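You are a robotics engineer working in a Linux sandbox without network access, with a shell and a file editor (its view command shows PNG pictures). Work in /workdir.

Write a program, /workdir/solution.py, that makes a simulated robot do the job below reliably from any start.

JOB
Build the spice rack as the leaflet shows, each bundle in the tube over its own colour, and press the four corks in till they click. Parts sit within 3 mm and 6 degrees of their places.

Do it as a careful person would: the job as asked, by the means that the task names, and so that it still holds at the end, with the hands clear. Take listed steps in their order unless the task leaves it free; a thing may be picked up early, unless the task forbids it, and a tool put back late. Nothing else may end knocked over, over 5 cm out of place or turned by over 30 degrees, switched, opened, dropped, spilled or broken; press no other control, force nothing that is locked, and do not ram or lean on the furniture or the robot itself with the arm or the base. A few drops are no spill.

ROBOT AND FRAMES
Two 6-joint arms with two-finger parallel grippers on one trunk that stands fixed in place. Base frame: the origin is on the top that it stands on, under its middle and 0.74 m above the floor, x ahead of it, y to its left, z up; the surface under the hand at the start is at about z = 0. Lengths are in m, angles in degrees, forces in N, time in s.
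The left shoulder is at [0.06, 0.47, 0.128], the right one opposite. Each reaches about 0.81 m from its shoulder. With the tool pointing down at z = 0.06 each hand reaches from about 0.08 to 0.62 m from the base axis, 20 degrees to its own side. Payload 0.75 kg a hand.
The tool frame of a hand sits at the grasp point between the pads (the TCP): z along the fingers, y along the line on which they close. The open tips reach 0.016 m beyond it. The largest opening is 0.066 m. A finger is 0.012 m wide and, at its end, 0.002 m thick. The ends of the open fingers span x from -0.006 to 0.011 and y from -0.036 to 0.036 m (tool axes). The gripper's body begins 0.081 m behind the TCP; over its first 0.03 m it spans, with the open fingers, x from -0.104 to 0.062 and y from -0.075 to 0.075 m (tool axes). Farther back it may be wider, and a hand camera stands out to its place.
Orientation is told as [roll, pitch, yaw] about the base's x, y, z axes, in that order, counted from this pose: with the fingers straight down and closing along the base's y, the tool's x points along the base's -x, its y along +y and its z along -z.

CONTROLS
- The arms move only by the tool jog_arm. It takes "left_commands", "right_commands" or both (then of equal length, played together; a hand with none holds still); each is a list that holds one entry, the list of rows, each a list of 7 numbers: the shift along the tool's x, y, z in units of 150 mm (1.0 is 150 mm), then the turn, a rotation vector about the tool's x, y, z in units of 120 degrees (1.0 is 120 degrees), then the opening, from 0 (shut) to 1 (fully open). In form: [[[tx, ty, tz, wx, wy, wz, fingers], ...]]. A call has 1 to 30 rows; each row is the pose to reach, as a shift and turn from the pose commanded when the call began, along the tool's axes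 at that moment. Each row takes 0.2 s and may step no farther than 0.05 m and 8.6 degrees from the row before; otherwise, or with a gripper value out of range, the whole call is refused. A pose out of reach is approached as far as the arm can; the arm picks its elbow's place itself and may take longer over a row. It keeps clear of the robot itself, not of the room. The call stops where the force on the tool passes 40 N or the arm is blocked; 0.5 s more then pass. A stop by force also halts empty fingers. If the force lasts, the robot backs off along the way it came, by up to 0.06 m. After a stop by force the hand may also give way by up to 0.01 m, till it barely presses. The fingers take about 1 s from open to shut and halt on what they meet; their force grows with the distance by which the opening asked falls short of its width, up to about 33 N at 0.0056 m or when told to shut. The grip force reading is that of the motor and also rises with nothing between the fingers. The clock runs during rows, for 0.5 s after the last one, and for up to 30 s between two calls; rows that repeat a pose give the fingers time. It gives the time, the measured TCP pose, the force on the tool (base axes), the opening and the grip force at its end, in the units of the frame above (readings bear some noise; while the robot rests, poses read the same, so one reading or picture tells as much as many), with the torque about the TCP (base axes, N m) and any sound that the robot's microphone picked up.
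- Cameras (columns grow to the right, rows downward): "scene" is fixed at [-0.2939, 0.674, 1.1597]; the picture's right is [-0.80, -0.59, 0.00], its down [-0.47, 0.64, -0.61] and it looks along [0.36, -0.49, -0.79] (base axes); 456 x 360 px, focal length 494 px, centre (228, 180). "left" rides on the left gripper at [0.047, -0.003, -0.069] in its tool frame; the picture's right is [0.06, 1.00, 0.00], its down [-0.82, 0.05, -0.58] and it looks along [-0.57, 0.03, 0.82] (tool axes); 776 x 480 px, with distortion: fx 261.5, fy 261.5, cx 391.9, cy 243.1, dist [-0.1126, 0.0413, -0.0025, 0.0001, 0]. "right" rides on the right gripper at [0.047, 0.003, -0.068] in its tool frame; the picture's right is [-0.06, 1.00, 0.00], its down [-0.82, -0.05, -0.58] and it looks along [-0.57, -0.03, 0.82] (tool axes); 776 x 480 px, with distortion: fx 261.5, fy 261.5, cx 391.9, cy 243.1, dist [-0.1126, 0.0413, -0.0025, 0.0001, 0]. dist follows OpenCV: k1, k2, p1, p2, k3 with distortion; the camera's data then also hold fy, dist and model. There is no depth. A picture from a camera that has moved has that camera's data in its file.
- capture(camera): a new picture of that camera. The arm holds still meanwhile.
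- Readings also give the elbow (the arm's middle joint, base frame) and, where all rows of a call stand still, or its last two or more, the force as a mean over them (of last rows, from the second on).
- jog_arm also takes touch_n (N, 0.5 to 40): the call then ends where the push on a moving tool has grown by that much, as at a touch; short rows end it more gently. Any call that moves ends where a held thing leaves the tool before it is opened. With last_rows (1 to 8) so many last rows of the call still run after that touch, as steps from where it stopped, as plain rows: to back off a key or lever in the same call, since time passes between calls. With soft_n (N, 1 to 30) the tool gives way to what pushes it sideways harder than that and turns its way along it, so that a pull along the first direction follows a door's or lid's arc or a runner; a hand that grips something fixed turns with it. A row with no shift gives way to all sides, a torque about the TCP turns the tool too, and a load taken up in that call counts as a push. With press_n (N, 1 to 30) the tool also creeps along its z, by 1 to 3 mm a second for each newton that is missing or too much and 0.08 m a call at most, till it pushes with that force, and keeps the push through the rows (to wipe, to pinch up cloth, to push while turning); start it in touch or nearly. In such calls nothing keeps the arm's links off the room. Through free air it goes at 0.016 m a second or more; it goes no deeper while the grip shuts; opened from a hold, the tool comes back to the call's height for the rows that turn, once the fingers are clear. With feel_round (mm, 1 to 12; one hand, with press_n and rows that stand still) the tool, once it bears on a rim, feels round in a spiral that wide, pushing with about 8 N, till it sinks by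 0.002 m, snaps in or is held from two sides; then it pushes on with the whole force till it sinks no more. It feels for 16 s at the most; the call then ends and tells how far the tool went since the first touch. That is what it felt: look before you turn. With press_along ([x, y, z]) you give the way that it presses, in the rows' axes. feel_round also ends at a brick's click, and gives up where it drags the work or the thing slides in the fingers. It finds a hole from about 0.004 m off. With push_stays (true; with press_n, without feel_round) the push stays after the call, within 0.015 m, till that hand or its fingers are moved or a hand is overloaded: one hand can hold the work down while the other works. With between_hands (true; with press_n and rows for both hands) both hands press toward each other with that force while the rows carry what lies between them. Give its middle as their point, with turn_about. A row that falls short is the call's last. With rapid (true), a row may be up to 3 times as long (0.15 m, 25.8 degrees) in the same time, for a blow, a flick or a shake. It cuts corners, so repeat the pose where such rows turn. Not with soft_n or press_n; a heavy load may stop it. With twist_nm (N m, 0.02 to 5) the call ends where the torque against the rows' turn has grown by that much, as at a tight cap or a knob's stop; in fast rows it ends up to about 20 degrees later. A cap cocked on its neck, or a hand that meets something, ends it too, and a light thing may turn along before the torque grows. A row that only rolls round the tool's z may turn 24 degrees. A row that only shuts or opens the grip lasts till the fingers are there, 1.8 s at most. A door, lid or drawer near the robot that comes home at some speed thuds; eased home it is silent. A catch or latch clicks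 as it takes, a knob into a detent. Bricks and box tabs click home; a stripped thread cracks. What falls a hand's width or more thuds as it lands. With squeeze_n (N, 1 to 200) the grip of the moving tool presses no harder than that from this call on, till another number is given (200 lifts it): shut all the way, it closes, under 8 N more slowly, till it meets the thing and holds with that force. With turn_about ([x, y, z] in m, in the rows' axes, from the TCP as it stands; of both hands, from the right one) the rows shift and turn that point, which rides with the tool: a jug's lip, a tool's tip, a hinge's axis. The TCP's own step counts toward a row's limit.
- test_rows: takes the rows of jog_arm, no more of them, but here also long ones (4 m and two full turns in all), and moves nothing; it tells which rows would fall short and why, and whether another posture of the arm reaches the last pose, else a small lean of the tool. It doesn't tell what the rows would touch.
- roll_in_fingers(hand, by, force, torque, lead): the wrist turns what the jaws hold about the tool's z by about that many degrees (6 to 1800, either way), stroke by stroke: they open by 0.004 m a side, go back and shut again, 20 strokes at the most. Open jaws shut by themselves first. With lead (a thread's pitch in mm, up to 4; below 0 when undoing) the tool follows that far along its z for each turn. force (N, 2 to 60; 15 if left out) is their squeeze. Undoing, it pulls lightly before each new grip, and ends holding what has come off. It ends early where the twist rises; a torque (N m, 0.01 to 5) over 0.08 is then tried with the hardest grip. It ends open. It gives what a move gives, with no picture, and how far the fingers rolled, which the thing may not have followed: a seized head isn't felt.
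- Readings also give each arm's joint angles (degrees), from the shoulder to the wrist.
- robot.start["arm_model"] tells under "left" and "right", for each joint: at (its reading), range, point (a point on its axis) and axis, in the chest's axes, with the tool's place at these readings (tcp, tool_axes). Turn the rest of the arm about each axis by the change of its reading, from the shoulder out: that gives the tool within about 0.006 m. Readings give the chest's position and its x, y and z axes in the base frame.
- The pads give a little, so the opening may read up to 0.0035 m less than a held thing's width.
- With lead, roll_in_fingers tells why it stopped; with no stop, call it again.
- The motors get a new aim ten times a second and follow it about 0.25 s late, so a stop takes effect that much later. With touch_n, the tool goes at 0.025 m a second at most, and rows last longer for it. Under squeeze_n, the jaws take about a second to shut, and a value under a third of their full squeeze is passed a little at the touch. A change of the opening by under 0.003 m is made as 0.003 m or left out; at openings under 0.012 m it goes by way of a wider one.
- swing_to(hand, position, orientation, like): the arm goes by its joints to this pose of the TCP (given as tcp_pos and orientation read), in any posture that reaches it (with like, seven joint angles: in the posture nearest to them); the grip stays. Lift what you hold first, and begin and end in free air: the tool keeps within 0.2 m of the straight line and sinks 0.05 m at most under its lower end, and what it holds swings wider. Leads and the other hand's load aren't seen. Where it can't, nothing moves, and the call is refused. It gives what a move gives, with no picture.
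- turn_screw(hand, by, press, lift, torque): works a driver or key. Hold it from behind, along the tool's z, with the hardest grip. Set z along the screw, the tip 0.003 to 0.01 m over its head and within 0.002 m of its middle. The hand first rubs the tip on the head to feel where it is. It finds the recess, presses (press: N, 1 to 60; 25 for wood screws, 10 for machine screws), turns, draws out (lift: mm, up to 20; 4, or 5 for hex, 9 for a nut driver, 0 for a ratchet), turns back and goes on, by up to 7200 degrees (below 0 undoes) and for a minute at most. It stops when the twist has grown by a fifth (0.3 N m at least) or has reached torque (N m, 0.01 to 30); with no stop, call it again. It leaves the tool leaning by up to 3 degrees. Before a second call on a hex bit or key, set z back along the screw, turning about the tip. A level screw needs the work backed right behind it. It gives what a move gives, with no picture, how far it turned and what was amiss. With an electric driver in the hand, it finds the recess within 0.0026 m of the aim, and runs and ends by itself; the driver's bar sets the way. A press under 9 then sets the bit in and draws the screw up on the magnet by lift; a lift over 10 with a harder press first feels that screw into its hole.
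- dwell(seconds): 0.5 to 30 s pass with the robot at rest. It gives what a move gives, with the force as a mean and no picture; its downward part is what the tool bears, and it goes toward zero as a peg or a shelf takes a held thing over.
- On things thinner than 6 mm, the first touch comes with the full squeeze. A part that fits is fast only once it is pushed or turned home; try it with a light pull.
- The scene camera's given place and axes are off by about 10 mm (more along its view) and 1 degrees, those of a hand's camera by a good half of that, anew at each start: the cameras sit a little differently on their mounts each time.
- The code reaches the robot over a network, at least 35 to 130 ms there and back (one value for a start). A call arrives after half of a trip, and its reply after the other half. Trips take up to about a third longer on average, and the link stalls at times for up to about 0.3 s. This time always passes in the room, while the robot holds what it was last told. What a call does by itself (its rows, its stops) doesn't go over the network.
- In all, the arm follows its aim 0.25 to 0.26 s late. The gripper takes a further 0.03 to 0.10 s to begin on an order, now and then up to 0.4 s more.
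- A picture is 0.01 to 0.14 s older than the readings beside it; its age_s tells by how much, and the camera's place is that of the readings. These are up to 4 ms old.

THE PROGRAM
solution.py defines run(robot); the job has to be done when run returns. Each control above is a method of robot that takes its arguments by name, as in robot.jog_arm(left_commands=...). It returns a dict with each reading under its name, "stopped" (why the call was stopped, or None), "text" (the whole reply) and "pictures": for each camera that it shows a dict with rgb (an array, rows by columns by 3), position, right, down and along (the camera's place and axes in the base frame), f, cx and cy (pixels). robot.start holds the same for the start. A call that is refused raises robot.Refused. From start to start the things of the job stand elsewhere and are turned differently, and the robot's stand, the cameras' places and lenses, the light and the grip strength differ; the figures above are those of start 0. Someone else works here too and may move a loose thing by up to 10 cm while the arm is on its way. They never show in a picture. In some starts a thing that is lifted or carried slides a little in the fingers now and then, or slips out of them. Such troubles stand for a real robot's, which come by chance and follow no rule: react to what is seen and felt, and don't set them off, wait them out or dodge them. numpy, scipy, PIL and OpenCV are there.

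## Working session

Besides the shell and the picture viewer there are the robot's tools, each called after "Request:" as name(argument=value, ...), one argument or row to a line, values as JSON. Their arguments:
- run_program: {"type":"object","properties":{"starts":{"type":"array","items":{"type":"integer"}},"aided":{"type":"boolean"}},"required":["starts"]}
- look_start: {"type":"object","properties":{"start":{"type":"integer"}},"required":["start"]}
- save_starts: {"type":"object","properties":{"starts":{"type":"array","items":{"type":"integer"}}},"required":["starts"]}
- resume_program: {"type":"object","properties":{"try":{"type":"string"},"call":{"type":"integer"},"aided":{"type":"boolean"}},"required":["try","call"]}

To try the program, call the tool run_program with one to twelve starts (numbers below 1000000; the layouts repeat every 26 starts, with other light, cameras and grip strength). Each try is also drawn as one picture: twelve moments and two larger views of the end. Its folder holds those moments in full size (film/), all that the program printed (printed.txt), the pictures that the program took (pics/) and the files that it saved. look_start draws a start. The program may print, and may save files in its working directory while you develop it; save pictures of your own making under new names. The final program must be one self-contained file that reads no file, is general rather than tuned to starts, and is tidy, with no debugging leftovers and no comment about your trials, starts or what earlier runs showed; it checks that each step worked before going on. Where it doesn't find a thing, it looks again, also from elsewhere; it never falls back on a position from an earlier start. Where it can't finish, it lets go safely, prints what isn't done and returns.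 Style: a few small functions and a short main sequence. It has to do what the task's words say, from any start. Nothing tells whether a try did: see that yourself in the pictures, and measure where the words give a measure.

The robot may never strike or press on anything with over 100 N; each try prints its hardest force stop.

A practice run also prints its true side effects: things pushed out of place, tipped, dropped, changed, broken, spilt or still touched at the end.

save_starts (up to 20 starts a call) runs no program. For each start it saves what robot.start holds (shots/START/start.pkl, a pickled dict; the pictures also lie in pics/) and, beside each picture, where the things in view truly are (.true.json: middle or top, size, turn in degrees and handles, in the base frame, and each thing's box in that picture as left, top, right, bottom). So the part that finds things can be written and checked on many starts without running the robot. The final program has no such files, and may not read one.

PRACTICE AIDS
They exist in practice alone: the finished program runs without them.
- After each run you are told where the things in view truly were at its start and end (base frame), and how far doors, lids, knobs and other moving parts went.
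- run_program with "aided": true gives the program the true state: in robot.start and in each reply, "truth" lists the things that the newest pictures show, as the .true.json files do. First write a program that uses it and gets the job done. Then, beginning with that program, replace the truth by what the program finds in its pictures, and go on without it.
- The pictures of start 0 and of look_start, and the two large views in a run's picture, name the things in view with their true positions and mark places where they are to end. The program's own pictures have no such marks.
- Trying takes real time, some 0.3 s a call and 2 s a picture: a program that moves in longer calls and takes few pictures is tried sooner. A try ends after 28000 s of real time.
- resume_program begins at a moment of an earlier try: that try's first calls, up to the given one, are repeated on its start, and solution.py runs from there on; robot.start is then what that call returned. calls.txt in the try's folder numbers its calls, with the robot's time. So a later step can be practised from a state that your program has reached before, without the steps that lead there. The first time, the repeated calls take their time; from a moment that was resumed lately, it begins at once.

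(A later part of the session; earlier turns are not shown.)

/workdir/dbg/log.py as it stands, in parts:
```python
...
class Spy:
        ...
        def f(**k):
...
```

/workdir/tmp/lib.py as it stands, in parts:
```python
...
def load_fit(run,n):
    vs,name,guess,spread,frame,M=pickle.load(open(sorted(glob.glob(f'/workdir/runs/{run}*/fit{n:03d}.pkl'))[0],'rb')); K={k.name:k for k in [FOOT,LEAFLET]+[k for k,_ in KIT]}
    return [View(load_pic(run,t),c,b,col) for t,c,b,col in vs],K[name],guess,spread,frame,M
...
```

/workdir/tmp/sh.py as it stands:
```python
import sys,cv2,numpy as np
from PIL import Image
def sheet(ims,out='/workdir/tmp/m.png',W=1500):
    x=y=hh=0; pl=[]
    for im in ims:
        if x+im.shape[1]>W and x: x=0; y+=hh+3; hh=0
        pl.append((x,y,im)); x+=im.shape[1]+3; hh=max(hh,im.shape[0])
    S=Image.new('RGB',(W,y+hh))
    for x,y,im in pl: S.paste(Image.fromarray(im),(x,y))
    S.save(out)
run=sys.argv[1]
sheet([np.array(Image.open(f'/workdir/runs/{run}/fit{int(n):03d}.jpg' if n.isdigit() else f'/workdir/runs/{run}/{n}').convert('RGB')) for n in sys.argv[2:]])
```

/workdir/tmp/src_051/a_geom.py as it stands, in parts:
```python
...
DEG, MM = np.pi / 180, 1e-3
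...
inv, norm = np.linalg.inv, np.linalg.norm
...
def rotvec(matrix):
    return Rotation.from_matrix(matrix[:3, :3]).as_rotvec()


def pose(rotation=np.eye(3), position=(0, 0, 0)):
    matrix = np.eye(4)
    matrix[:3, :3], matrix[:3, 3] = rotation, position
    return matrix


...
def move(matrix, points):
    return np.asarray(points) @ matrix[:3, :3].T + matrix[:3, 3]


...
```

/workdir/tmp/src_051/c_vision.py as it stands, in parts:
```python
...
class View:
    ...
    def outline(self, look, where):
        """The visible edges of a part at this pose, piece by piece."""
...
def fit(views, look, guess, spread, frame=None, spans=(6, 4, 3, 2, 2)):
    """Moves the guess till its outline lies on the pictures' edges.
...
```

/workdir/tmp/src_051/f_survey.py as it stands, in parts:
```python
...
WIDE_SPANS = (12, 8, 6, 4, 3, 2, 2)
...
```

View /workdir/tmp/m.png

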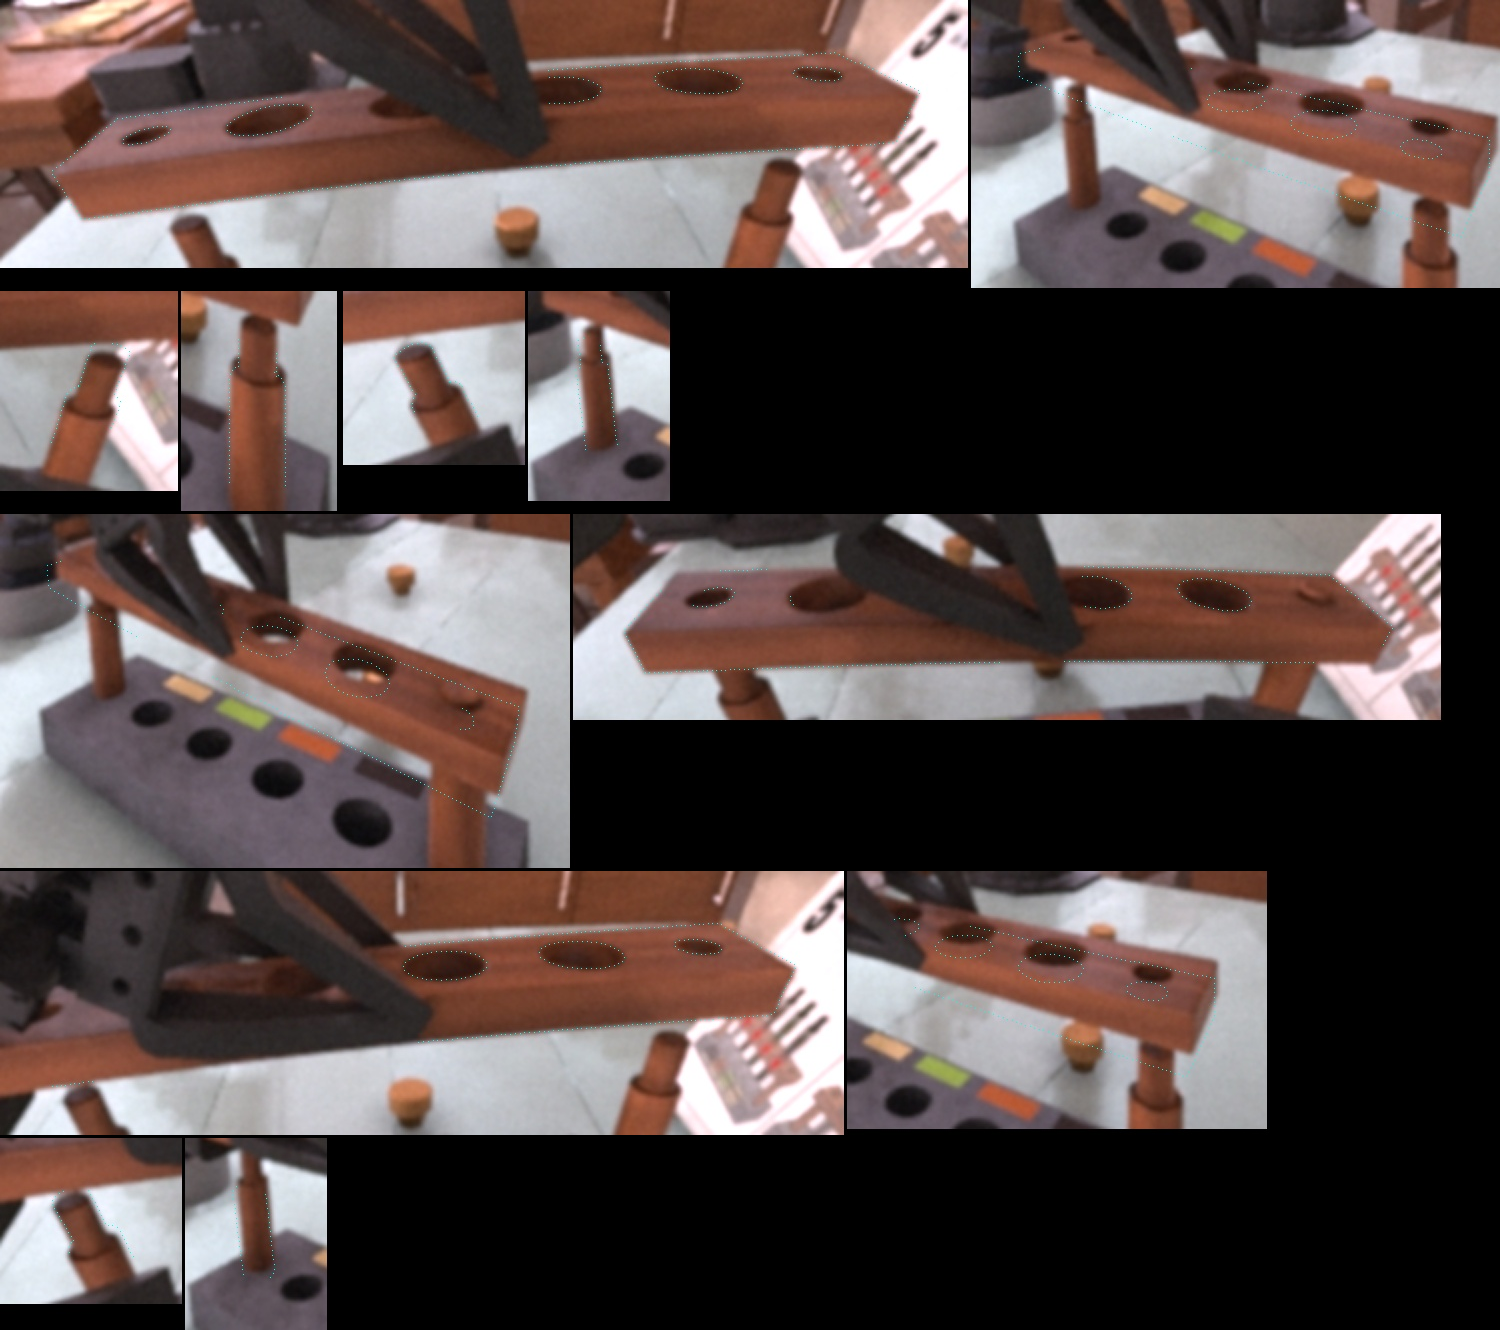

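```bash
cd /workdir && grep " foot " runs/051_start58*/log.txt | awk -F'[[|]' '$2>=179 && $2<=470' | cut -c1-170; grep -h "misfit" -A3 runs/051_start58*/log.txt | cut -c1-250; python tmp/sh.py 051_start58 24 25 26
```

```text
[186|439]   fit#13 foot 1.00 d [0.5 0.2 0.2] [-0.  -0.1  0.3]  sd [0.7 0.7 0.7 0.2 0.2 0.2]
[186|439]   fit#14 foot 0.88 d [1.6 0.6 1.4] [-0.2  0.1  0.5]  sd [0.4 0.4 0.4 0.1 0.1 0.1]
[186|440]   fit#16 foot 0.91 d [ 0.1  0.1 -0.1] [-0.1  0.   0.1]  sd [0.1 0.1 0.1 0.1 0.1 0.1]
[196|471]   fit#17 foot 0.90 d [1.4 0.6 1. ] [-0.2  0.1  0.5]  sd [0.4 0.4 0.4 0.1 0.1 0.1]
[196|471]   fit#18 foot 0.94 d [0.4 0.2 0.1] [ 0.  -0.1  0.1]  sd [0.7 0.7 0.7 0.2 0.3 0.2]
[205|481]   fit#20 foot 0.99 d [0.4 0.1 0.4] [ 0.1 -0.   0.1]  sd [0.7 0.7 0.7 0.2 0.2 0.2]
[205|481]   fit#21 foot 0.91 d [1.3 0.6 1.4] [-0.2  0.1  0.4]  sd [0.4 0.4 0.4 0.1 0.1 0.1]
[230|526]   fit#24 foot 0.82 d [ 0.3 -1.4  1.2] [-0.1 -0.3  0.2]  sd [1.1 0.7 0.9 0.2 0.2 0.2]
[230|526]   fit#25 foot 0.31 d [-0.9 -0.6 -0. ] [-0.3  0.5  0.3]  sd [1.  1.2 1.2 0.2 0.2 0.2]
[243|585]   fit#29 foot 0.32 d [-1.3 -0.6 -0.1] [-0.2  0.5  0.3]  sd [1.1 1.2 1.2 0.2 0.1 0.2]
[243|585]   fit#30 foot 0.79 d [ 0.4 -1.1  0.9] [-0.1 -0.3  0.1]  sd [1.1 0.7 0.9 0.2 0.2 0.2]
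[250|601]   fit#32 foot 0.77 d [ 0.2 -1.2  1. ] [-0.1 -0.3  0.2]  sd [1.1 0.7 0.9 0.2 0.2 0.2]
[250|601]   fit#33 foot 0.31 d [-1.  -0.8  0. ] [-0.3  0.6  0.2]  sd [1.2 1.3 1.3 0.2 0.2 0.2]
[261|642]   fit#37 foot 0.33 d [-1.3 -0.7 -0.3] [-0.3  0.4  0.3]  sd [1.1 1.2 1.2 0.2 0.2 0.2]
[261|642]   fit#38 foot 0.79 d [ 0.2 -1.3  1. ] [-0.1 -0.3  0.2]  sd [1.1 0.7 0.9 0.2 0.2 0.2]
[273|688]   fit#42 foot 0.80 d [ 0.1 -0.5  0.7] [-0.  -0.5  0.4]  sd [1.1 0.7 0.9 0.2 0.2 0.2]
[273|688]   fit#43 foot 0.31 d [-1.2 -0.6  0.1] [-0.2  0.3  0.5]  sd [1.2 1.3 1.3 0.2 0.2 0.2]
[280|702]   fit#45 foot 0.35 d [-0.9 -0.7  0.1] [-0.2  0.4  0.3]  sd [1.1 1.3 1.2 0.2 0.2 0.2]
[280|702]   fit#46 foot 0.83 d [ 0.2 -1.1  1.1] [-0.  -0.5  0.4]  sd [1.1 0.7 0.9 0.2 0.2 0.2]
[293|749]   fit#50 foot 0.82 d [ 0.1 -0.6  0.8] [-0.  -0.5  0.4]  sd [1.1 0.7 0.9 0.2 0.2 0.2]
[293|749]   fit#51 foot 0.30 d [-1.3 -0.3  0.1] [-0.1  0.3  0.4]  sd [1.  1.3 1.2 0.2 0.2 0.2]
[305|800]   fit#55 foot 0.32 d [-1.  -0.4  0.3] [-0.1  0.3  0.3]  sd [1.1 1.2 1.2 0.2 0.2 0.2]
[305|800]   fit#56 foot 0.79 d [ 0.1 -0.7  1. ] [-0.  -0.5  0.4]  sd [1.1 0.8 0.9 0.2 0.2 0.2]
[312|815]   fit#58 foot 0.80 d [ 0.1 -0.3  0.6] [ 0.  -0.5  0.5]  sd [1.1 0.7 0.9 0.2 0.2 0.2]
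[312|815]   fit#59 foot 0.30 d [-1.4 -0.1  0.2] [-0.   0.3  0.4]  sd [1.  1.3 1.2 0.2 0.2 0.2]
[323|860]   fit#63 foot 0.30 d [-1.4 -0.   0.1] [-0.1  0.3  0.3]  sd [1.1 1.2 1.2 0.2 0.2 0.2]
[323|860]   fit#64 foot 0.80 d [ 0.1 -0.9  0.9] [-0.1 -0.5  0.4]  sd [1.1 0.7 0.9 0.2 0.2 0.2]
[330|874]   fit#66 foot 0.79 d [ 0.1 -0.8  1. ] [-0.  -0.5  0.4]  sd [1.1 0.7 0.9 0.2 0.2 0.2]
[330|874]   fit#67 foot 0.33 d [-1.1 -0.5  0.2] [-0.1  0.3  0.4]  sd [1.  1.3 1.2 0.2 0.2 0.2]
[345|937]   fit#71 foot 0.31 d [-1.  -0.4  0.3] [-0.1  0.3  0.4]  sd [1.  1.2 1.2 0.2 0.2 0.2]
[345|937]   fit#72 foot 0.81 d [ 0.1 -0.6  1. ] [ 0.  -0.5  0.4]  sd [1.1 0.7 0.9 0.2 0.2 0.2]
[352|952]   fit#74 foot 0.81 d [ 0.2 -0.7  1. ] [ 0.  -0.5  0.4]  sd [1.1 0.7 0.9 0.2 0.2 0.2]
[352|952]   fit#75 foot 0.30 d [-1.2 -0.2  0.1] [-0.1  0.4  0.3]  sd [1.1 1.3 1.2 0.2 0.2 0.2]
[450|1135]   fit#80 foot 0.76 d [ 0.2 -0.7  0.8] [ 0.2 -0.3  0.3]  sd [1.2 1.  1.2 0.2 0.2 0.2]
[450|1135]   fit#81 foot 0.89 d [ 1.4 -0.  -0.9] [-0.3 -0.5  0.5]  sd [1.  1.1 1.2 0.2 0.1 0.1]
[459|1158]   fit#85 foot 0.97 d [ 1.6  0.3 -1.1] [-0.3 -0.5  0.5]  sd [0.9 1.2 1.2 0.2 0.1 0.1]
[459|1158]   fit#86 foot 0.72 d [ 0.2 -0.5  0.6] [ 0.1 -0.3  0.3]  sd [1.2 1.  1.2 0.2 0.2 0.2]
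[469|1170]   fit#88 foot 0.75 d [ 0.2 -0.5  0.7] [ 0.2 -0.3  0.3]  sd [1.2 1.  1.2 0.2 0.2 0.2]
[469|1170]   fit#89 foot 0.95 d [ 1.7  0.4 -1. ] [-0.3 -0.4  0.5]  sd [0.9 1.2 1.2 0.2 0.1 0.1]
[92|187] misfit [1.3 1.1 1.  1.8 2.2 1.3 1.9 1.5 1.2 1.6 1.3 1.5 1.9 1.6 1.6 1.3 1.6 1.1] [100  96  85  82  88  98  90  88  98  84  92  93  98  83  82  91  99  86] [array([ 0.2,  0.5, -0.8, -0. , -1.6, -2.8]), array([ 1. ,  0.4, -0.4, -2. , -3.4, -0.
[92|187] survey
[122|310] foot339,-41 leaf664,-75 rail205,219 post386,283 post225,-443 cork356,89/1.0 cork284,271/1.0 cork574,-418/1.0 cork402,-449/1.0 vani272,-371 cinn440,-243 lemo443,-281 veti459,-374 tube314,-172 tube279,-331 tube230,-278 tube471,-322
[122|310] bundle_order
```

View /workdir/tmp/m.png

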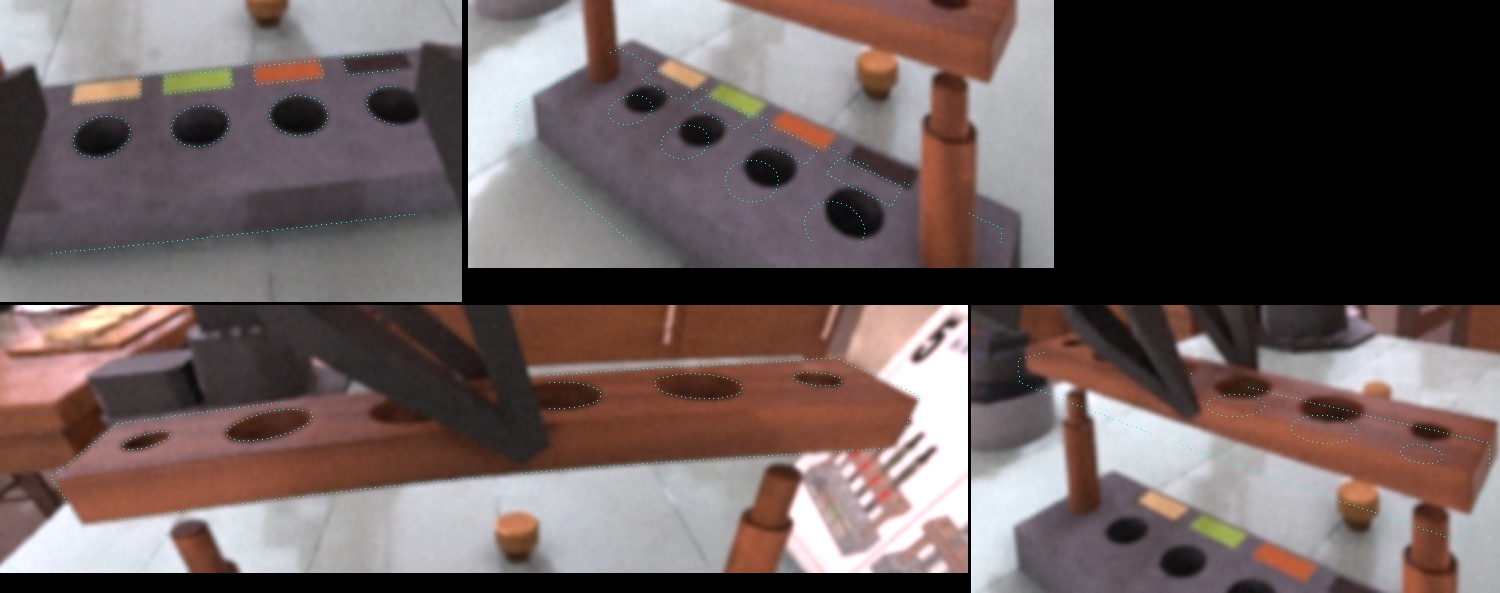

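```bash
cd /workdir && cat src/c_vision.py; cat tmp/lib.py; cat tmp/sh.py; grep -n "FOOT =" -A8 src/b_shapes.py
```

```text
# ---------------------------------------------------------------- seeing

def remap(image, pixels):
    pixels = pixels.astype(np.float32)
    return cv2.remap(image, pixels[..., 0], pixels[..., 1], cv2.INTER_LINEAR,
                     borderMode=cv2.BORDER_REPLICATE)


class View:
    """A hand camera's picture, the camera's pose, and the planes of what blocks its sight."""

    def __init__(self, picture, camera, blocks, table_colour=None):
        self.camera, self.eye, self.blocks = camera, camera[:3, 3], blocks
        self.focal = np.array([picture["f"], picture["fy"]])
        self.centre, self.lens = np.array([picture["cx"], picture["cy"]]), picture["dist"]
        self.rgb = cv2.GaussianBlur(picture["rgb"].astype(np.float32), (0, 0), 0.7) + 6
        self.table_colour = self.commonest() if table_colour is None else table_colour
        self.rgb *= 130 / self.table_colour

    def commonest(self):
        """The table's colour: the commonest among the bright spots where the table is."""
        spots = np.mgrid[0.08:0.55:0.01, -0.5:0.5:0.01, 0:1].reshape(3, -1).T
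        spots = spots[self.sees(spots)]
        colours = remap(self.rgb, self.pixel(spots)[None])[0] if len(spots) > 20 else self.rgb.reshape(-1, 3)
        colours = colours[colours[:, 1] > np.percentile(colours[:, 1], 30)]
        redness = colours[:, 0] / colours[:, 1]
        return np.median(colours[redness < np.percentile(redness, 20) + 0.03], 0)

    def behind(self, bodies):
        """The same view, with these bodies in its way too."""
        view = copy.copy(self)
        view.blocks = np.concatenate([self.blocks, *(planes_of([body]) for body in bodies)])
        return view

    def pixel(self, points):
        local = (points - self.eye) @ self.camera[:3, :3]
        x, y = (local[..., i] / np.maximum(local[..., 2], 1e-3) for i in (0, 1))
        k1, k2, p1, p2, _ = self.lens
        r = np.minimum(x * x + y * y, 4)
        scale = 1 + r * (k1 + r * k2)
        return np.stack([x * scale + 2 * p1 * x * y + p2 * (r + 2 * x * x),
                         y * scale + 2 * p2 * x * y + p1 * (r + 2 * y * y)], -1) * self.focal + self.centre

    def sees(self, points):
        inside = (abs(self.pixel(points) - self.centre) < self.centre - 12).all(1)
        return inside & in_sight(self.eye, points, self.blocks)

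    def contour(self, piece):
        """Points along a convex piece's silhouette, their pixels and outward normals."""
        local = (piece - self.eye) @ self.camera[:3, :3]
        depth = np.maximum(local[:, 2:], 0.012)
        flatly = local[:, :2] / depth
        order = cv2.convexHull(flatly.astype(np.float32), returnPoints=False)[:, 0]
        order = np.r_[order, order[0]]
        run = np.r_[0, np.cumsum(norm(np.diff(flatly[order], axis=0), axis=1))]
        count = int(np.clip(run[-1] * self.focal[0] / 2.5, 8, 500))
        at = np.interp((np.arange(count) + 0.5) * run[-1] / count, run, np.arange(len(run)))
        a, b, share = order[at.astype(int)], order[at.astype(int) + 1], (at % 1)[:, None]
        wa, wb = (1 - share) / depth[a], share / depth[b]
        points = (piece[a] * wa + piece[b] * wb) / (wa + wb)
        pixels = self.pixel(points)
        along = self.pixel(points + 1e-3 * (piece[b] - piece[a])) - pixels
        return points, pixels, unit(along[:, ::-1] * (1, -1))

    def outline(self, look, where):
        """The visible edges of a part at this pose, piece by piece."""
        def free(mask, pixels):
            return remap(mask, pixels[None])[0] < 128

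        cover, edges = np.zeros(self.rgb.shape[:2], np.uint8), []
        for paint, pieces in look:
            contours, before = [self.contour(move(where, piece)) for piece in pieces], cover.copy()
            for _, pixels, _ in contours:
                cv2.fillPoly(cover, [np.clip(pixels * 8, -1e5, 1e5).astype(np.int32)], 255, shift=3)
            for points, pixels, normals in contours:
                ok = free(cover, pixels + 2 * normals) & free(before, pixels - 2 * normals)
                ok &= self.sees(points)
                if ok.sum() > 2:
                    edges.append((paint, points[ok], pixels[ok], normals[ok]))
        return edges

    def strength(self, paint, pixels, normals, offsets, scale):
        """How well the paint's edge shows at these offsets along the normals. scale: pixels per mm."""
        def colour(extra):
            return remap(self.rgb, pixels[:, None] + (offsets + extra)[..., None] * normals[:, None])

        step = colour(-1) - colour(1)
        if paint.edge == HAZY:
            beside, outer, inner, within = (colour(mm * scale).mean(2) for mm in (1.2, -0.7, -3.3, -5.2))
            lines = np.minimum(beside, within) - (outer + inner) / 2
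            haze = (step * np.clip((115 - colour(1.5)) / 60, -1, 1)).mean(2)
            return uniform_filter1d(4.5 * np.clip(lines, -3, 6) + 3 * np.clip(haze, -3, 8), 11, axis=0)
        if paint.edge == OWN:
            inner, outer = (likeness(colour_logs(colour(extra)), paint) for extra in (-2.5, 2.5))
            return uniform_filter1d(norm(step, axis=2) * np.clip(3 * (inner - outer), 0, 1), 3, axis=0)
        return uniform_filter1d(norm(step, axis=2) if paint.edge is None else step @ paint.edge, 3, axis=0)

    def edges(self, look, where, span):
        """Rows of: outline point, its pixel shift per metre, offset to the edge found, weight."""
        rows, offsets = [np.zeros((0, 8))], np.arange(-span, span + 0.1, 0.5)
        for paint, points, pixels, normals in self.outline(look, where):
            nudged = self.pixel(points[:, None] + 1e-5 * np.eye(3)) - pixels[:, None]
            slope = (nudged * normals[:, None]).sum(2) / 1e-5
            strength = self.strength(paint, pixels, normals, offsets, norm(slope, axis=1)[:, None] * MM)
            best = (strength * np.exp(-0.5 * (offsets / span) ** 2)).argmax(1).clip(1, len(offsets) - 2)
            a, b, c = (strength[np.arange(len(best)), best + i] for i in (-1, 0, 1))
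            offset = offsets[best] + 0.25 * np.clip((a - c) / np.minimum(a - 2 * b + c, -1e-6), -2, 2)
            rows.append(np.c_[points, slope, offset, np.clip(b / 12 - 0.3, 0, 1)])
        return np.vstack(rows)


def in_frame(camera, points):
    local = move(inv(camera), points)
    return (abs(local[:, :2]) < local[:, 2:] * (1.3, 0.85)).all(1)


def in_sight(eye, points, planes):
    """Which of the points no convex piece hides from the eye."""
    start, end = heights(planes, eye[None]), heights(planes, points)
    near = ~((start > 0) & (end > 0)).any(1).all(1) & (start > 0).any((1, 2))
    start, end = start[near], end[near]
    crossing = start / np.where(start == end, 1e-9, start - end)
    enter = np.where(start > 0, np.where(end > 0, 2, crossing), 0).max(1)
    leave = np.where((start <= 0) & (end > 0), crossing, 1).min(1)
    return (enter >= leave).all(0)


Fit = namedtuple("Fit", "pose score cover")


def fit(views, look, guess, spread, frame=None, spans=(6, 4, 3, 2, 2)):
    """Moves the guess till its outline lies on the pictures' edges.

    spread: the expected error in mm and degrees, along and about the axes of the frame.
    The score is the share of the outline that found its edge."""
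    frame = shift(guess[:3, 3]) if frame is None else frame
    prior = np.diag(1 / (np.array(spread) * np.repeat([MM, DEG], 3)) ** 2)
    error = np.zeros(6)
    for span in spans:
        where = frame @ twist(error) @ inv(frame) @ guess
        rows = np.vstack([view.edges(look, where, span) for view in views])
        slope = rows[:, 3:6] @ frame[:3, :3]
        slope = np.c_[slope, np.cross(move(inv(frame), rows[:, :3]) - error[:3], slope)]
        wanted = rows[:, 6] + slope @ error
        for tolerance in np.geomspace(span, max(span / 5, 0.4), 6):
            weight = rows[:, 7] / (1 + ((wanted - slope @ error) / tolerance) ** 2) ** 2
            stiffness = slope.T @ (slope * weight[:, None]) + prior
            error = np.linalg.solve(stiffness, slope.T @ (weight * wanted))
    score = (rows[:, 7] * (abs(wanted - slope @ error) < 0.9)).sum() / max(len(rows), 30)
    return Fit(frame @ twist(error) @ inv(frame) @ guess, score, inv(stiffness))


CELL = 0.002


class Map:
    """The views' colours laid out on a level plane, seen from above."""

    def __init__(self, views, height, low, high):
        self.low = np.array(low[:2])
        xs, ys = (np.arange(a, b, CELL) for a, b in zip(low[:2], high[:2]))
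        spots = np.stack(np.meshgrid(xs, ys, [height]), -1)[:, :, 0]
        total, weights = 0, 1e-12
        for view in views:
            coarse = spots[::3, ::3]
            seen = view.sees(coarse.reshape(-1, 3)).reshape(coarse.shape[:2])
            seen = seen.repeat(3, 0).repeat(3, 1)[:len(ys), :len(xs)]
            ray = view.eye - spots
            weight = seen * (ray[..., 2] / norm(ray, axis=2)) ** 12 / ray[..., 2] ** 2
            total = total + weight[..., None] * remap(colour_measures(view.rgb), view.pixel(spots))
            weights = weights + weight
        self.colours, self.seen = total / weights[..., None], (weights > 1e-3).astype(np.float32)

    def erase(self, body):
        corners = (skin_of([body])[:, :2] - self.low) / CELL
        cv2.fillConvexPoly(self.seen, cv2.convexHull(corners.round().astype(np.int32)), 0)

    def matches(self, look, rest):
        """For each cell the best match of the part's top view, and the turn that gives it."""
        painted = [None if paint.mean is None else likeness(self.colours, paint) * self.seen
                   for paint, _ in look]
        radius = max(norm(move(rest, piece)[:, :2], axis=1).max() for _, pieces in look for piece in pieces)
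        size, best, turns = int(radius / CELL) + 5, np.full(self.seen.shape, -1.0), np.zeros(self.seen.shape)
        for yaw in np.arange(0, 2 * np.pi, max(3 * DEG, 0.005 / radius)):
            cover, scores = np.zeros((2 * size + 1,) * 2, np.uint8), []
            for (paint, pieces), image in zip(look, painted):
                inside = top_view(paint, [move(flat(0, 0, yaw) @ rest, piece) for piece in pieces], size)
                inside, cover = inside & ~cover, cover | inside
                if image is not None:
                    rim = cv2.dilate(inside, np.ones((5, 5))) & ~inside
                    stencil = inside / inside.sum() - rim / rim.sum()
                    scores.append(cv2.filter2D(image, -1, stencil, borderType=cv2.BORDER_CONSTANT))
            score = np.maximum(scores, 0).prod(0) ** (1 / len(scores))
            turns[score > best], best = yaw, np.maximum(best, score)
        return best, turns

    def candidates(self, kind, count, strictness=1):
        """Likely poses of a part on the table, the best first."""
        found = []
        for rest in kind.rests:
            best, turns = self.matches(kind.look, rest)
            peaks = best == cv2.dilate(best, np.ones((11, 11)))
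            rows, columns = np.nonzero(peaks & (best > kind.sure.match * strictness))
            found += [(best[r, c], flat(*(self.low + CELL * np.array([c, r])), turns[r, c]) @ rest)
                      for r, c in zip(rows, columns)]
        return sorted(found, key=lambda item: -item[0])[:count]


def colour_logs(rgb):
    return np.log(rgb / 130) @ np.array([[1, 0, 1 / 3], [-1, -1, 1 / 3], [0, 1, 1 / 3]], np.float32)


def colour_measures(rgb):
    logs = colour_logs(rgb)
    return np.dstack([logs, cv2.morphologyEx(logs[..., 2], cv2.MORPH_BLACKHAT, np.ones((5, 5)))])


def likeness(colours, paint):
    count = colours.shape[-1]
    unlikeness = (((colours - paint.mean[:count]) / paint.spread[:count]) ** 2).sum(-1)
    return (1 / (1 + unlikeness ** 2)).astype(np.float32)


def top_view(paint, pieces, size):
    mask = np.zeros((2 * size + 1,) * 2, np.uint8)
    for piece in pieces:
        corners = ((piece[:, :2] / CELL + size) * 8).astype(np.int32)
        cv2.fillConvexPoly(mask, cv2.convexHull(corners), 1, shift=3)
    return mask & ~cv2.erode(mask, np.ones((3, 3)), iterations=2) if paint.edge == HAZY else mask
import glob,pickle,time,sys
for _f in sorted(glob.glob('/workdir/src/*.py')): exec(compile(open(_f).read(),_f,'exec'))
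np.set_printoptions(precision=2,suppress=True,linewidth=170)
def show(v,look,M,s=3,pad=15,gain=1.3,box=None):
    ol=v.outline(look,M)
    if not ol: return np.zeros((20,20,3),np.uint8)
    uv=np.vstack([o[2] for o in ol]); h,w=v.rgb.shape[:2]
    x0,y0=np.maximum(uv.min(0)-pad,0).astype(int); x1,y1=np.minimum(uv.max(0)+pad,(w,h)).astype(int)
    if box: x0,y0,x1,y1=box
    im=cv2.resize(np.clip(v.rgb[y0:y1,x0:x1]*gain,0,255).astype(np.uint8),None,fx=s,fy=s,interpolation=cv2.INTER_CUBIC)
    for a,b in uv[::1 if s>=2 else 2]: cv2.circle(im,(int((a-x0+.5)*s),int((b-y0+.5)*s)),0 if s<4 else 1,(0,255,255),-1)
    return im
def sheet(ims,out='/workdir/tmp/m.png',W=1500):
    from PIL import Image
    x=y=hh=0; pl=[]
    for im in ims:
        if x+im.shape[1]>W and x: x=0; y+=hh+3; hh=0
        pl.append((x,y,im)); x+=im.shape[1]+3; hh=max(hh,im.shape[0])
    S=Image.new('RGB',(W,y+hh))
    for x,y,im in pl: S.paste(Image.fromarray(im),(x,y))
    S.save(out)
def datasets(pat='runs/012_start*/log.pkl'):
    for f in sorted(glob.glob('/workdir/'+pat)):
        st,F,cal,LOG=pickle.load(open(f,'rb'))
        tf=[t for l in LOG[:10] for t in l['truth'] if 'foot' in t['name']][0]; d=np.r_[F[:2,3]-tf['centre'][:2],0]
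        yield f.split('/')[3],st,F,cal,LOG,d
def fingers(T,w): return [(FINGER,T@pose(rot(Z*a))@shift(Y*w/2)) for a in(0,np.pi)]
def view(l,col=None,extra=[]):
    b=planes_of(fingers(l['T'][l['side']],l['w'][l['side']])+extra); b[...,3]-=.003
    return View(l['pic'],l['C'],b,col)
class FakeRobot:
    class Refused(Exception): pass
    def __init__(s,start): s.start=start
def restore(world,l):
    for a,r,w in zip(world.arms,l['read'],l['w']): a.read=r; a.width=w
    arm=[a for a in world.arms if a.side==l['side']][0]
    return arm,world.view_of(arm,l['pic'])
def load_world(run,state=None,n=5):
    f=sorted(glob.glob(f'/workdir/runs/{run}*/state_*.pkl'),key=lambda f:int(f.split('_')[-2]))[-1] if state is None else glob.glob(f'/workdir/runs/{run}*/state_{state}_*.pkl')[0]
    n=int(f.split('/')[3].split('start')[1].split('_')[0])%26
    world=World(FakeRobot(pickle.load(open(f'/workdir/shots/{n}/start.pkl','rb'))))
    d=pickle.load(open(f,'rb')); K={k.name:k for k in [FOOT,LEAFLET]+[k for k,_ in KIT]}
    world.parts=[Part(K[n],p,h) for n,p,h in d['parts']]; world.foot=world.parts[0]; world.unseen=world.unseen if d['unseen'] else []
    world.built={(K[k],x):world.parts[i] for (k,x),i in d.get('built',{}).items()}
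    for a,v,l in zip(world.arms,d['arms'],d['loads']): vars(a).update(v); a.load=None if l is None else world.parts[l]
    return world
def pic_path(run,tag):
    d=glob.glob(f'/workdir/runs/{run}*')[0]
    caps=[int(l.split()[0]) for l in open(d+'/calls.txt') if 'capture' in l]
    mine=sorted(glob.glob(d+'/p*_*.pkl'),key=lambda f:int(f.split('/p')[-1].split('_')[0])); pngs=sorted([f for f in glob.glob(d+'/pics/*.png') if '/000_' not in f],key=lambda f:int(f.split('/')[-1].split('_')[0]))
    return pngs[len(pngs)-len(mine)+mine.index(f'{d}/p{tag}.pkl')] if mine else f'{d}/pics/{tag}.png'
def load_pic(run,tag):
    import json
    f=pic_path(run,tag); p=json.load(open(f[:-3]+'json')); p['rgb']=cv2.imread(f)[...,::-1]; return p
def load_fit(run,n):
    vs,name,guess,spread,frame,M=pickle.load(open(sorted(glob.glob(f'/workdir/runs/{run}*/fit{n:03d}.pkl'))[0],'rb')); K={k.name:k for k in [FOOT,LEAFLET]+[k for k,_ in KIT]}
    return [View(load_pic(run,t),c,b,col) for t,c,b,col in vs],K[name],guess,spread,frame,M
def pic_view(world,run,tag):
    p=load_pic(run,tag); arm=world.arms['right' in tag]; T=camera_pose(p)@inv(arm.mount)
    arm.read=min(arm.postures(T,-1),key=lambda q:abs(q[3])); return world.view_of(arm,p)
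def truth_world(n):
    import json
    T={}
    for f in glob.glob(f'/workdir/shots/{n}/pics/*.true.json'):
        for t in json.load(open(f))['things']: T[(t['name'],tuple(t['centre']))]=t
    w=World(FakeRobot(pickle.load(open(f'/workdir/shots/{n}/start.pkl','rb')))); w.unseen=[]
    K={'basalt foot':FOOT,'rack post':POST,'rack rail':RAIL,'spice tube':TUBE,'tube cork':CORK,**{k.name:k for k in BUNDLES.values()}}
    for (name,c),t in sorted(T.items()):
        k=K[name]; yaw=t['yaw']*DEG-(np.pi/2 if t['tilt']==90 else 0)
        p=Part(k,flat(0,0,yaw)@k.rests[0],k is FOOT); p.pose=shift(np.r_[np.array(c[:2])-p.middle[:2],0])@p.pose
        w.parts.append(p)
        if k is FOOT: w.foot=p
    t=max([p for p in w.parts if p.kind is TUBE],key=lambda p:p.middle[0])
    w.parts.append(Part(LEAFLET,flat(t.middle[0]+.073,t.middle[1]+.25,0),True))
    across=skin_of([p.body for p in w.parts])[:,1]; w.strip=across.min()-.04,across.max()+.04
    return w
import sys,cv2,numpy as np
from PIL import Image
def sheet(ims,out='/workdir/tmp/m.png',W=1500):
    x=y=hh=0; pl=[]
    for im in ims:
        if x+im.shape[1]>W and x: x=0; y+=hh+3; hh=0
        pl.append((x,y,im)); x+=im.shape[1]+3; hh=max(hh,im.shape[0])
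    S=Image.new('RGB',(W,y+hh))
    for x,y,im in pl: S.paste(Image.fromarray(im),(x,y))
    S.save(out)
run=sys.argv[1]
sheet([np.array(Image.open(f'/workdir/runs/{run}/fit{int(n):03d}.jpg' if n.isdigit() else f'/workdir/runs/{run}/{n}').convert('RGB')) for n in sys.argv[2:]])
56:FOOT = Kind("foot", [(PIT, holes(13.4, 7.2, 33)), (LABEL, LABELS),
57-                     (BASALT, [box((-130, 130), (-42, 42), (3, 33))])],
58-            Hull([box((-130, 130), (-42, 42), (0, 33))]), [np.eye(4)], Sure(0.15, 0.65, 0.45))
59-BOARD = np.vstack([rect((0, 1), (-210, 210), 5), rect((149, 150), (-210, 210), 266)])
60-LEAFLET = Kind("leaflet", [(PAPER, [BOARD])],
61-               Hull([np.vstack([rect((-6, 190), (-213, 213), 0), rect((145, 160), (-213, 213), 270)])]),
62-               [np.eye(4)], Sure(0.15, 0.5, 0.5))
63-LEAFLET_EDGE = replace(LEAFLET, look=[(PAPER, [rect((0, 16), (-210, 210), 0)]),
64-                                      (BARE, [rect((-20, -2), (-210, 210), 0)])])
```

```bash
cd /workdir && for r in runs/04[579]_* runs/051_*; do n=$(grep -c "fit#[0-9]* foot .* sd \[[01]\.[0-9]* *[01]\.[0-9]* *[01]\.[0-9]* *0\.[2-4]" $r/log.txt); b=$(grep -c "fit#[0-9]* foot 0\.[0-5]" $r/log.txt); echo -n "$(basename $r):$b/$n  "; done; echo
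```

```text
045_start12:0/0  045_start13:5/75  045_start14:14/92  045_start15:22/68  045_start16:8/75  045_start17:10/67  045_start18:12/71  045_start19:11/72  045_start20:4/68  045_start21:15/73  047_start22:14/76  047_start23:16/66  047_start24:16/75  047_start25:23/72  047_start26:8/73  047_start27:15/67  047_start28:25/70  047_start29:18/71  047_start30:23/70  047_start32:25/69  047_start36:11/71  047_start38:14/67  049_start52:11/61  049_start53:12/69  049_start55:11/65  049_start57:0/7  049_start59:17/72  049_start60:20/70  049_start61:9/70  049_start63:6/65  049_start65:16/79  049_start66:6/78  049_start67:11/70  049_start68:13/71  051_start54:11/73  051_start56:13/65  051_start58:35/98  051_start62:15/69  051_start64:20/69  051_start69:16/70  051_start70:10/71  051_start71:14/83  051_start72:10/80  051_start73:11/68  051_start74:8/79  051_start83:9/70  
```

```bash
cd /workdir && grep -n "WIDE_SPANS" src/*.py | head -3; cat > tmp/anc.py <<'E'
exec(open('/workdir/tmp/lib.py').read())
import re
from multiprocessing import Pool
def job(a):
    run,n,call=a
    try: vs,k,guess,spread,frame,M=load_fit(run,n)
    except Exception as e: return None
    if tuple(spread)!=(1.5,1.5,1.5,.4,.4,.4): return None
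    f0=fit(vs,k.look,guess,spread,frame); npts=sum(len(o[1]) for o in vs[0].outline(k.look,guess))
    f1=fit(vs,k.look,guess,(3,3,3,1.5,1.5,1.5),frame,WIDE_SPANS)
    d=lambda f:np.r_[(move(f.pose@inv(guess),frame[:3,3])-frame[:3,3])*1000,rotvec(f.pose@inv(guess))/DEG]
    return run,n,call,npts,f0.score,f1.score,d(f0),d(f1)
jobs=[]
for r in sorted(glob.glob('/workdir/runs/04[79]_*')+glob.glob('/workdir/runs/051_*')):
    for l in open(r+'/log.txt'):
        m=re.match(r'\[(\d+)\|\d+\] +fit#(\d+) foot (\d\.\d+)',l)
        if m and float(m[3])<.7: jobs.append((r.split('/')[-1],int(m[2]),int(m[1])))
print(len(jobs))
with Pool(6) as p: R=[r for r in p.map(job,jobs) if r]
pickle.dump(R,open('/workdir/tmp/anc.pkl','wb'))
R=[r for r in R if r[3]>30]
print(len(R),'with points;',sum(r[5]>.65 for r in R),'wide ok')
np.set_printoptions(precision=1)
for r in R:
    if r[5]>r[4]+.12: print(r[0],r[1],r[2],r[3],'%.2f %.2f'%r[4:6],r[7])
E
nproc; time OMP_NUM_THREADS=1 python tmp/anc.py | cut -c1-120 | head -150
```

```text
src/f_survey.py:9:WIDE_SPANS = (12, 8, 6, 4, 3, 2, 2)
src/f_survey.py:55:            for spans in (WIDE_SPANS, WIDE_SPANS[3:]) if guess is not None]
src/f_survey.py:58:        fits += [fit([view], FOOT.look, where, LOOSELY, spans=WIDE_SPANS)
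2
654
219 with points; 97 wide ok
047_start27 105 741 153 0.64 0.89 [ 1.6 -0.3  0.5 -0.1 -1.7  0.1]
047_start27 109 751 153 0.64 0.86 [ 1.7 -0.3  0.4 -0.1 -1.7 -0. ]
047_start30 127 954 101 0.47 0.69 [-0.4  0.9  0.2  1.   0.5 -0. ]
049_start60 66 513 145 0.57 0.78 [-1.2 -0.1  0.3 -0.1  1.6 -0.1]
049_start60 69 534 142 0.52 0.65 [-0.4 -1.4  1.3 -2.6  1.   0.8]
049_start63 75 542 82 0.69 0.89 [-0.7 -0.   0.1  0.1  0.9  0.2]
049_start65 115 768 166 0.66 0.86 [ 1.2 -0.3  0.2 -0.5 -1.4 -0. ]
049_start65 117 778 167 0.62 0.86 [ 1.2 -0.4  0.3 -0.5 -1.4 -0. ]
051_start58 25 230 336 0.31 0.83 [ 2.8  2.   2.8  0.7  0.3 -0.1]
051_start58 29 243 342 0.32 0.85 [ 3.   2.8  3.1  0.6  0.3 -0.2]
051_start58 33 250 336 0.31 0.86 [ 2.5  2.   2.9  0.7  0.3 -0.1]
051_start58 37 261 334 0.33 0.79 [ 2.5  1.9  2.7  0.6  0.2 -0.2]
051_start58 43 273 339 0.31 0.84 [3.1 3.5 3.1 0.7 0.1 0.2]
051_start58 45 280 338 0.35 0.80 [3.1 3.  2.9 0.7 0.1 0.2]
051_start58 51 293 337 0.30 0.82 [3.8 3.9 2.2 0.9 0.2 0.2]
051_start58 55 305 340 0.32 0.81 [3.5 3.  2.9 1.  0.1 0.1]
051_start58 59 312 337 0.30 0.80 [3.5 3.9 2.9 0.9 0.1 0.2]
051_start58 63 323 345 0.30 0.82 [3.1 3.3 3.  0.9 0.1 0. ]
051_start58 67 330 340 0.33 0.85 [3.2 3.4 2.8 0.8 0.1 0.2]
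051_start58 71 345 341 0.31 0.85 [3.7 3.8 2.3 0.8 0.2 0.2]
051_start58 75 352 335 0.30 0.80 [3.1 3.6 3.1 0.8 0.2 0.1]
051_start64 129 774 129 0.39 0.71 [-2.2  4.8 -4.1 -0.1  1.3  0.1]
051_start71 140 798 139 0.68 0.81 [-1.1  1.  -2.  -0.3  0.1  0.4]
051_start71 148 817 148 0.69 0.83 [-1.1  1.1 -2.1 -0.3  0.2  0.4]
051_start71 155 835 140 0.69 0.86 [-1.2  1.4 -2.2 -0.3  0.1  0.4]
real	0m39.301s
user	1m14.615s
sys	0m2.300s
```

```bash
cd /workdir && sed -i 's/f1=fit(vs,k.look,guess,(3,3,3,1.5,1.5,1.5),frame,WIDE_SPANS)/f1=fit(vs,k.look,guess,spread,frame,WIDE_SPANS)/' tmp/anc.py && sed -i 's/if r\[5\]>r\[4\]+.12:/if (r[5]>.65)!=(r[4]>.65):/' tmp/anc.py && time OMP_NUM_THREADS=1 python tmp/anc.py | cut -c1-120 | head -60
```

```text
654
219 with points; 100 wide ok
047_start27 102 730 153 0.63 0.89 [ 3.8 -0.5  1.  -0.1 -1.2 -0. ]
047_start27 105 741 153 0.64 0.89 [ 3.8 -0.5  0.9 -0.1 -1.2  0. ]
047_start27 109 751 153 0.64 0.87 [ 3.8 -0.4  0.9 -0.1 -1.2 -0. ]
047_start30 104 834 301 0.65 0.65 [ 0.4  0.3  0.4  0.1  0.1 -0.1]
047_start30 127 954 101 0.47 0.69 [-1.   2.1  0.5  0.8  0.4 -0. ]
049_start60 66 513 145 0.57 0.78 [-3.1 -0.4  0.8 -0.1  1.2 -0.1]
049_start60 69 534 142 0.52 0.79 [-2.3 -1.9  2.  -1.   1.1  0.2]
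049_start60 120 787 147 0.39 0.68 [-2.4 -0.3  0.4 -0.1  0.9 -0. ]
049_start65 110 757 162 0.61 0.84 [ 2.9 -0.8  0.5 -0.3 -1.  -0. ]
049_start65 117 778 167 0.62 0.86 [ 3.  -0.8  0.6 -0.3 -1.  -0. ]
049_start65 122 790 169 0.65 0.86 [ 3.  -0.8  0.5 -0.4 -1.  -0.1]
049_start65 124 802 170 0.63 0.89 [ 3.  -0.7  0.6 -0.3 -1.   0. ]
051_start58 25 230 336 0.31 0.81 [ 2.1  1.3  2.8  0.8  0.2 -0.3]
051_start58 29 243 342 0.32 0.84 [ 2.1  1.6  2.9  0.8  0.2 -0.4]
051_start58 33 250 336 0.31 0.84 [ 1.9  1.2  2.8  0.8  0.2 -0.2]
051_start58 37 261 334 0.33 0.79 [ 2.   1.2  2.6  0.7  0.2 -0.3]
051_start58 43 273 339 0.31 0.81 [ 2.   1.6  2.8  0.9  0.  -0. ]
051_start58 45 280 338 0.35 0.77 [ 2.1  1.6  2.9  0.9  0.  -0. ]
051_start58 51 293 337 0.30 0.79 [ 2.2  2.1  2.8  1.   0.  -0.1]
051_start58 55 305 340 0.32 0.78 [ 2.3  1.8  3.1  1.   0.  -0.1]
051_start58 59 312 337 0.30 0.77 [ 2.3  2.2  3.   1.1  0.  -0.1]
051_start58 63 323 345 0.30 0.80 [ 2.1  1.9  2.9  1.   0.  -0.2]
051_start58 67 330 340 0.33 0.84 [ 2.1  2.   2.8  1.  -0.  -0. ]
051_start58 71 345 341 0.31 0.81 [ 2.1  2.   2.7  1.   0.  -0.1]
051_start58 75 352 335 0.30 0.79 [ 2.   2.1  3.   1.   0.1 -0.1]
051_start70 123 701 154 0.65 0.66 [-0.4  0.4 -0.1  0.1  0.1 -0.1]
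real	0m38.786s
user	1m13.422s
sys	0m2.569s
```

```bash
cd /workdir && cat tmp/stat.py; python tmp/stat.py 051 | tail -30; python - <<'E'
import glob,re,collections
C=collections.Counter()
for r in sorted(glob.glob('/workdir/runs/04[579]_*')+glob.glob('/workdir/runs/051_*')):
    t=open(r+'/log.txt').read()
    for seg in re.split(r'\] plan ',t)[1:]:
        k=seg.split()[0]; 
        n=len(re.findall(r'PECK (?:dip|post|rail|tube 95)',seg))
        tr=re.search(r'\] TROUBLE (.*)',seg)
        if n>=4: print(r.split('/')[-1],k,n,tr and tr[1])
        C[n]+=1
print(sorted(C.items()))
E
grep -n "^HAND" -A6 src/b_shapes.py; grep -n "def gap" -A10 src/a_geom.py; grep -n "def skin_of" -A4 src/a_geom.py
```

```text
import re,sys,glob,collections
for pat in sys.argv[1:]:
  for f in sorted(glob.glob(f'/workdir/runs/{pat}*/log.txt')):
    out=[]
    for l in open(f):
        l=l.split('] ',1)[-1]
        if m:=re.match(r'plan (\w+) (?:bundle )?(\S+).*? (left|right) cost (\S+)',l): out.append(f" {m[1][:4]}{'>T' if m[2]=='TABLE' else ''}{m[3][0].upper()}:")
        elif l.startswith('PECK'): out.append('+' if 'True' in l else '-')
        elif l.startswith('LOWER False'): out.append('J')
        elif l.startswith('TROUBLE'): out.append('!')
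        elif l.startswith('press'): out.append(' P')
        elif l.startswith('PUSH') and 'CLICK' in l and not out[-1].isdigit(): out.append(re.search(r'(\d+)\. *\]',l)[1])
    print(f.split('/')[3][4:],''.join(out))
start54  postL:+ postR:+ rail>TL: railL:+ tubeR:++ tubeR:++ tubeR:++ tube>TL: tubeL:++ vaniR:+ lemoR:-+ vetiR:+ cinn>TR: cinnR:+ corkR:+ corkL:+ corkR:+ cork>TL:! corkL:+ P12 P12 P10 P12
start56  postR:+ postL:+ rail>TL: railR:+ tubeR:++ tubeR:++ tubeR:++ tubeR:++ vaniR:+ vetiR:+ lemoR:+ cinnR:+ corkR:+ corkR:+ corkR:+ corkL:+ P8 P8 P8 P14
start58  postR:+ postL:+ railL:+J-+J-+J+J+J! railL:+ tubeR:++ tubeR:++ tubeR:++ tube>TR: tubeR:++ vaniR:-+ vetiR:+ lemoR:+ cinnR:+ corkR:+ corkR:+ corkL:+ corkL:! corkL:-+ P20 P10 P10 P8
start62  postR:+ postL:+ rail>TL: railR:+ tubeR:++ tubeR:++ tubeR:++ tubeR:++ vetiR:+ vaniR:+ lemoR:+ cinnR:+ corkR:+ corkL:+ corkL:+ corkL:+ P6 P6 P8 P6
start64  postL:+ postR:+ railL:+ tubeR:++ tubeR:++ tube>TR: tubeR:++ tube>TR: tubeR:++ vetiR:+ vaniR:+ cinn>TR: cinnR:+ lemo>TR: lemoR:+ corkL:+ corkR:+ corkL:+ cork>TR: corkL:+ P10 P10 P10 P16
start69  postL:+ postR:+ railL:-+ tubeR:++ tubeR:++ tubeR:++ tube>TR: tubeR:++ vaniR:+ lemoR:+ cinnR:+ vetiR:+ corkR:+ corkL:+ corkL:+ corkR:--+ P14 P10 P8 P8
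start70  postL:-+J+ postR:+ railL:+ tubeR:++ tubeR:++ tubeR:++ tubeR:++ vaniR:+ lemoR:+ vetiR:+ cinnR:+ corkL:+ corkR:+ corkR:+ corkL:+ P12 P12 P6 P12
start71  postL:+ postR:+ railL:+ tubeR:++ tubeR:++ tube>TR: tubeR:++ tube>TR: tubeR:++ vaniR:+ vetiR:-+ lemoR:+ cinnR:+ corkL:+ corkR:+ corkL:+ corkR:---+---+ P14 P10 P12 P10
start72  postL:+ postR:+ railL:+ tubeR:++ tubeR:++ tubeR:++ tubeR:++ vaniR:-+ cinnR:+ vetiR:+ lemoR:+ corkL:+ corkL:+ corkR:+++ corkR:+ P10 P10 P12 P10
start73  tube>TL: postL:+ postR:+ railL:+ tubeR:++ tubeR:++ tubeR:++ tubeR:++ cinnR:+ lemoR:+ vetiR:+ vaniR:+ corkL:+ corkR:+ corkR:+ corkR:+ P14 P14 P10 P12
start74  postL:+ postR:! postR:+ railL:+ tubeR:++ tubeR:++ tubeR:++ tubeR:++ vaniR:+ vetiR:+ lemoR:+ cinnR:+ corkR:+++ corkL:+ corkL:+ corkR:+ P10 P6 P10 P10
start83  postL:+ postR:+ railL:+ tubeR:++ tubeR:++ tube>TR:! tube>TR: tubeR:++ tubeR:! tubeR:++ vaniR:+ vetiR:+ cinn>TR: cinnR:+ lemo>TR: lemoR:+ corkR:+ corkR:+ corkR:-+ corkL:+ P16 P8 P10 P8
045_start14 tube 8 the tube does not go in
047_start26 cork 4 the cork cannot be made out in the fingers
049_start52 rail 5 None
051_start58 rail 7 the post is no longer where it stood
051_start71 cork 8 None
[(0, 126), (1, 619), (2, 31), (3, 12), (4, 1), (5, 1), (7, 1), (8, 2)]
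87:HAND = Hull([box((-38, 32), (-77, 77), (-103, -73)), box((30, 64), (-18, 18), (-120, -62)),
88-             box((-110, -30), (-27, 27), (-135, -86)), rod(38, -235, -100, 8)], 18)
89-FOREARM = Hull([rod(38, -30, 270, 8)], 35)
90-ARM_BASE = Hull([rod(114, -128, -56, 12), rod(72, -70, 114, 12)], 50)
91-TRUNK = Hull([rod(55, 0, 70, 12), rod(35, 70, 900, 12)], 200)
92-UNSEEN = Hull([box((0, 900), (-900, 900), (0, 35)),
93-               np.vstack([rect((470, 900), (-400, 400), 0), rect((620, 900), (-400, 400), 270)])], 2000)
142:def gap(bodies, planes):
143-    return float(heights(planes, skin_of(bodies)).max(1).min())
132:def skin_of(bodies):
133-    return np.vstack([move(where, hull.skin) for hull, where in bodies])
134-
135-
136-def heights(planes, points):
```

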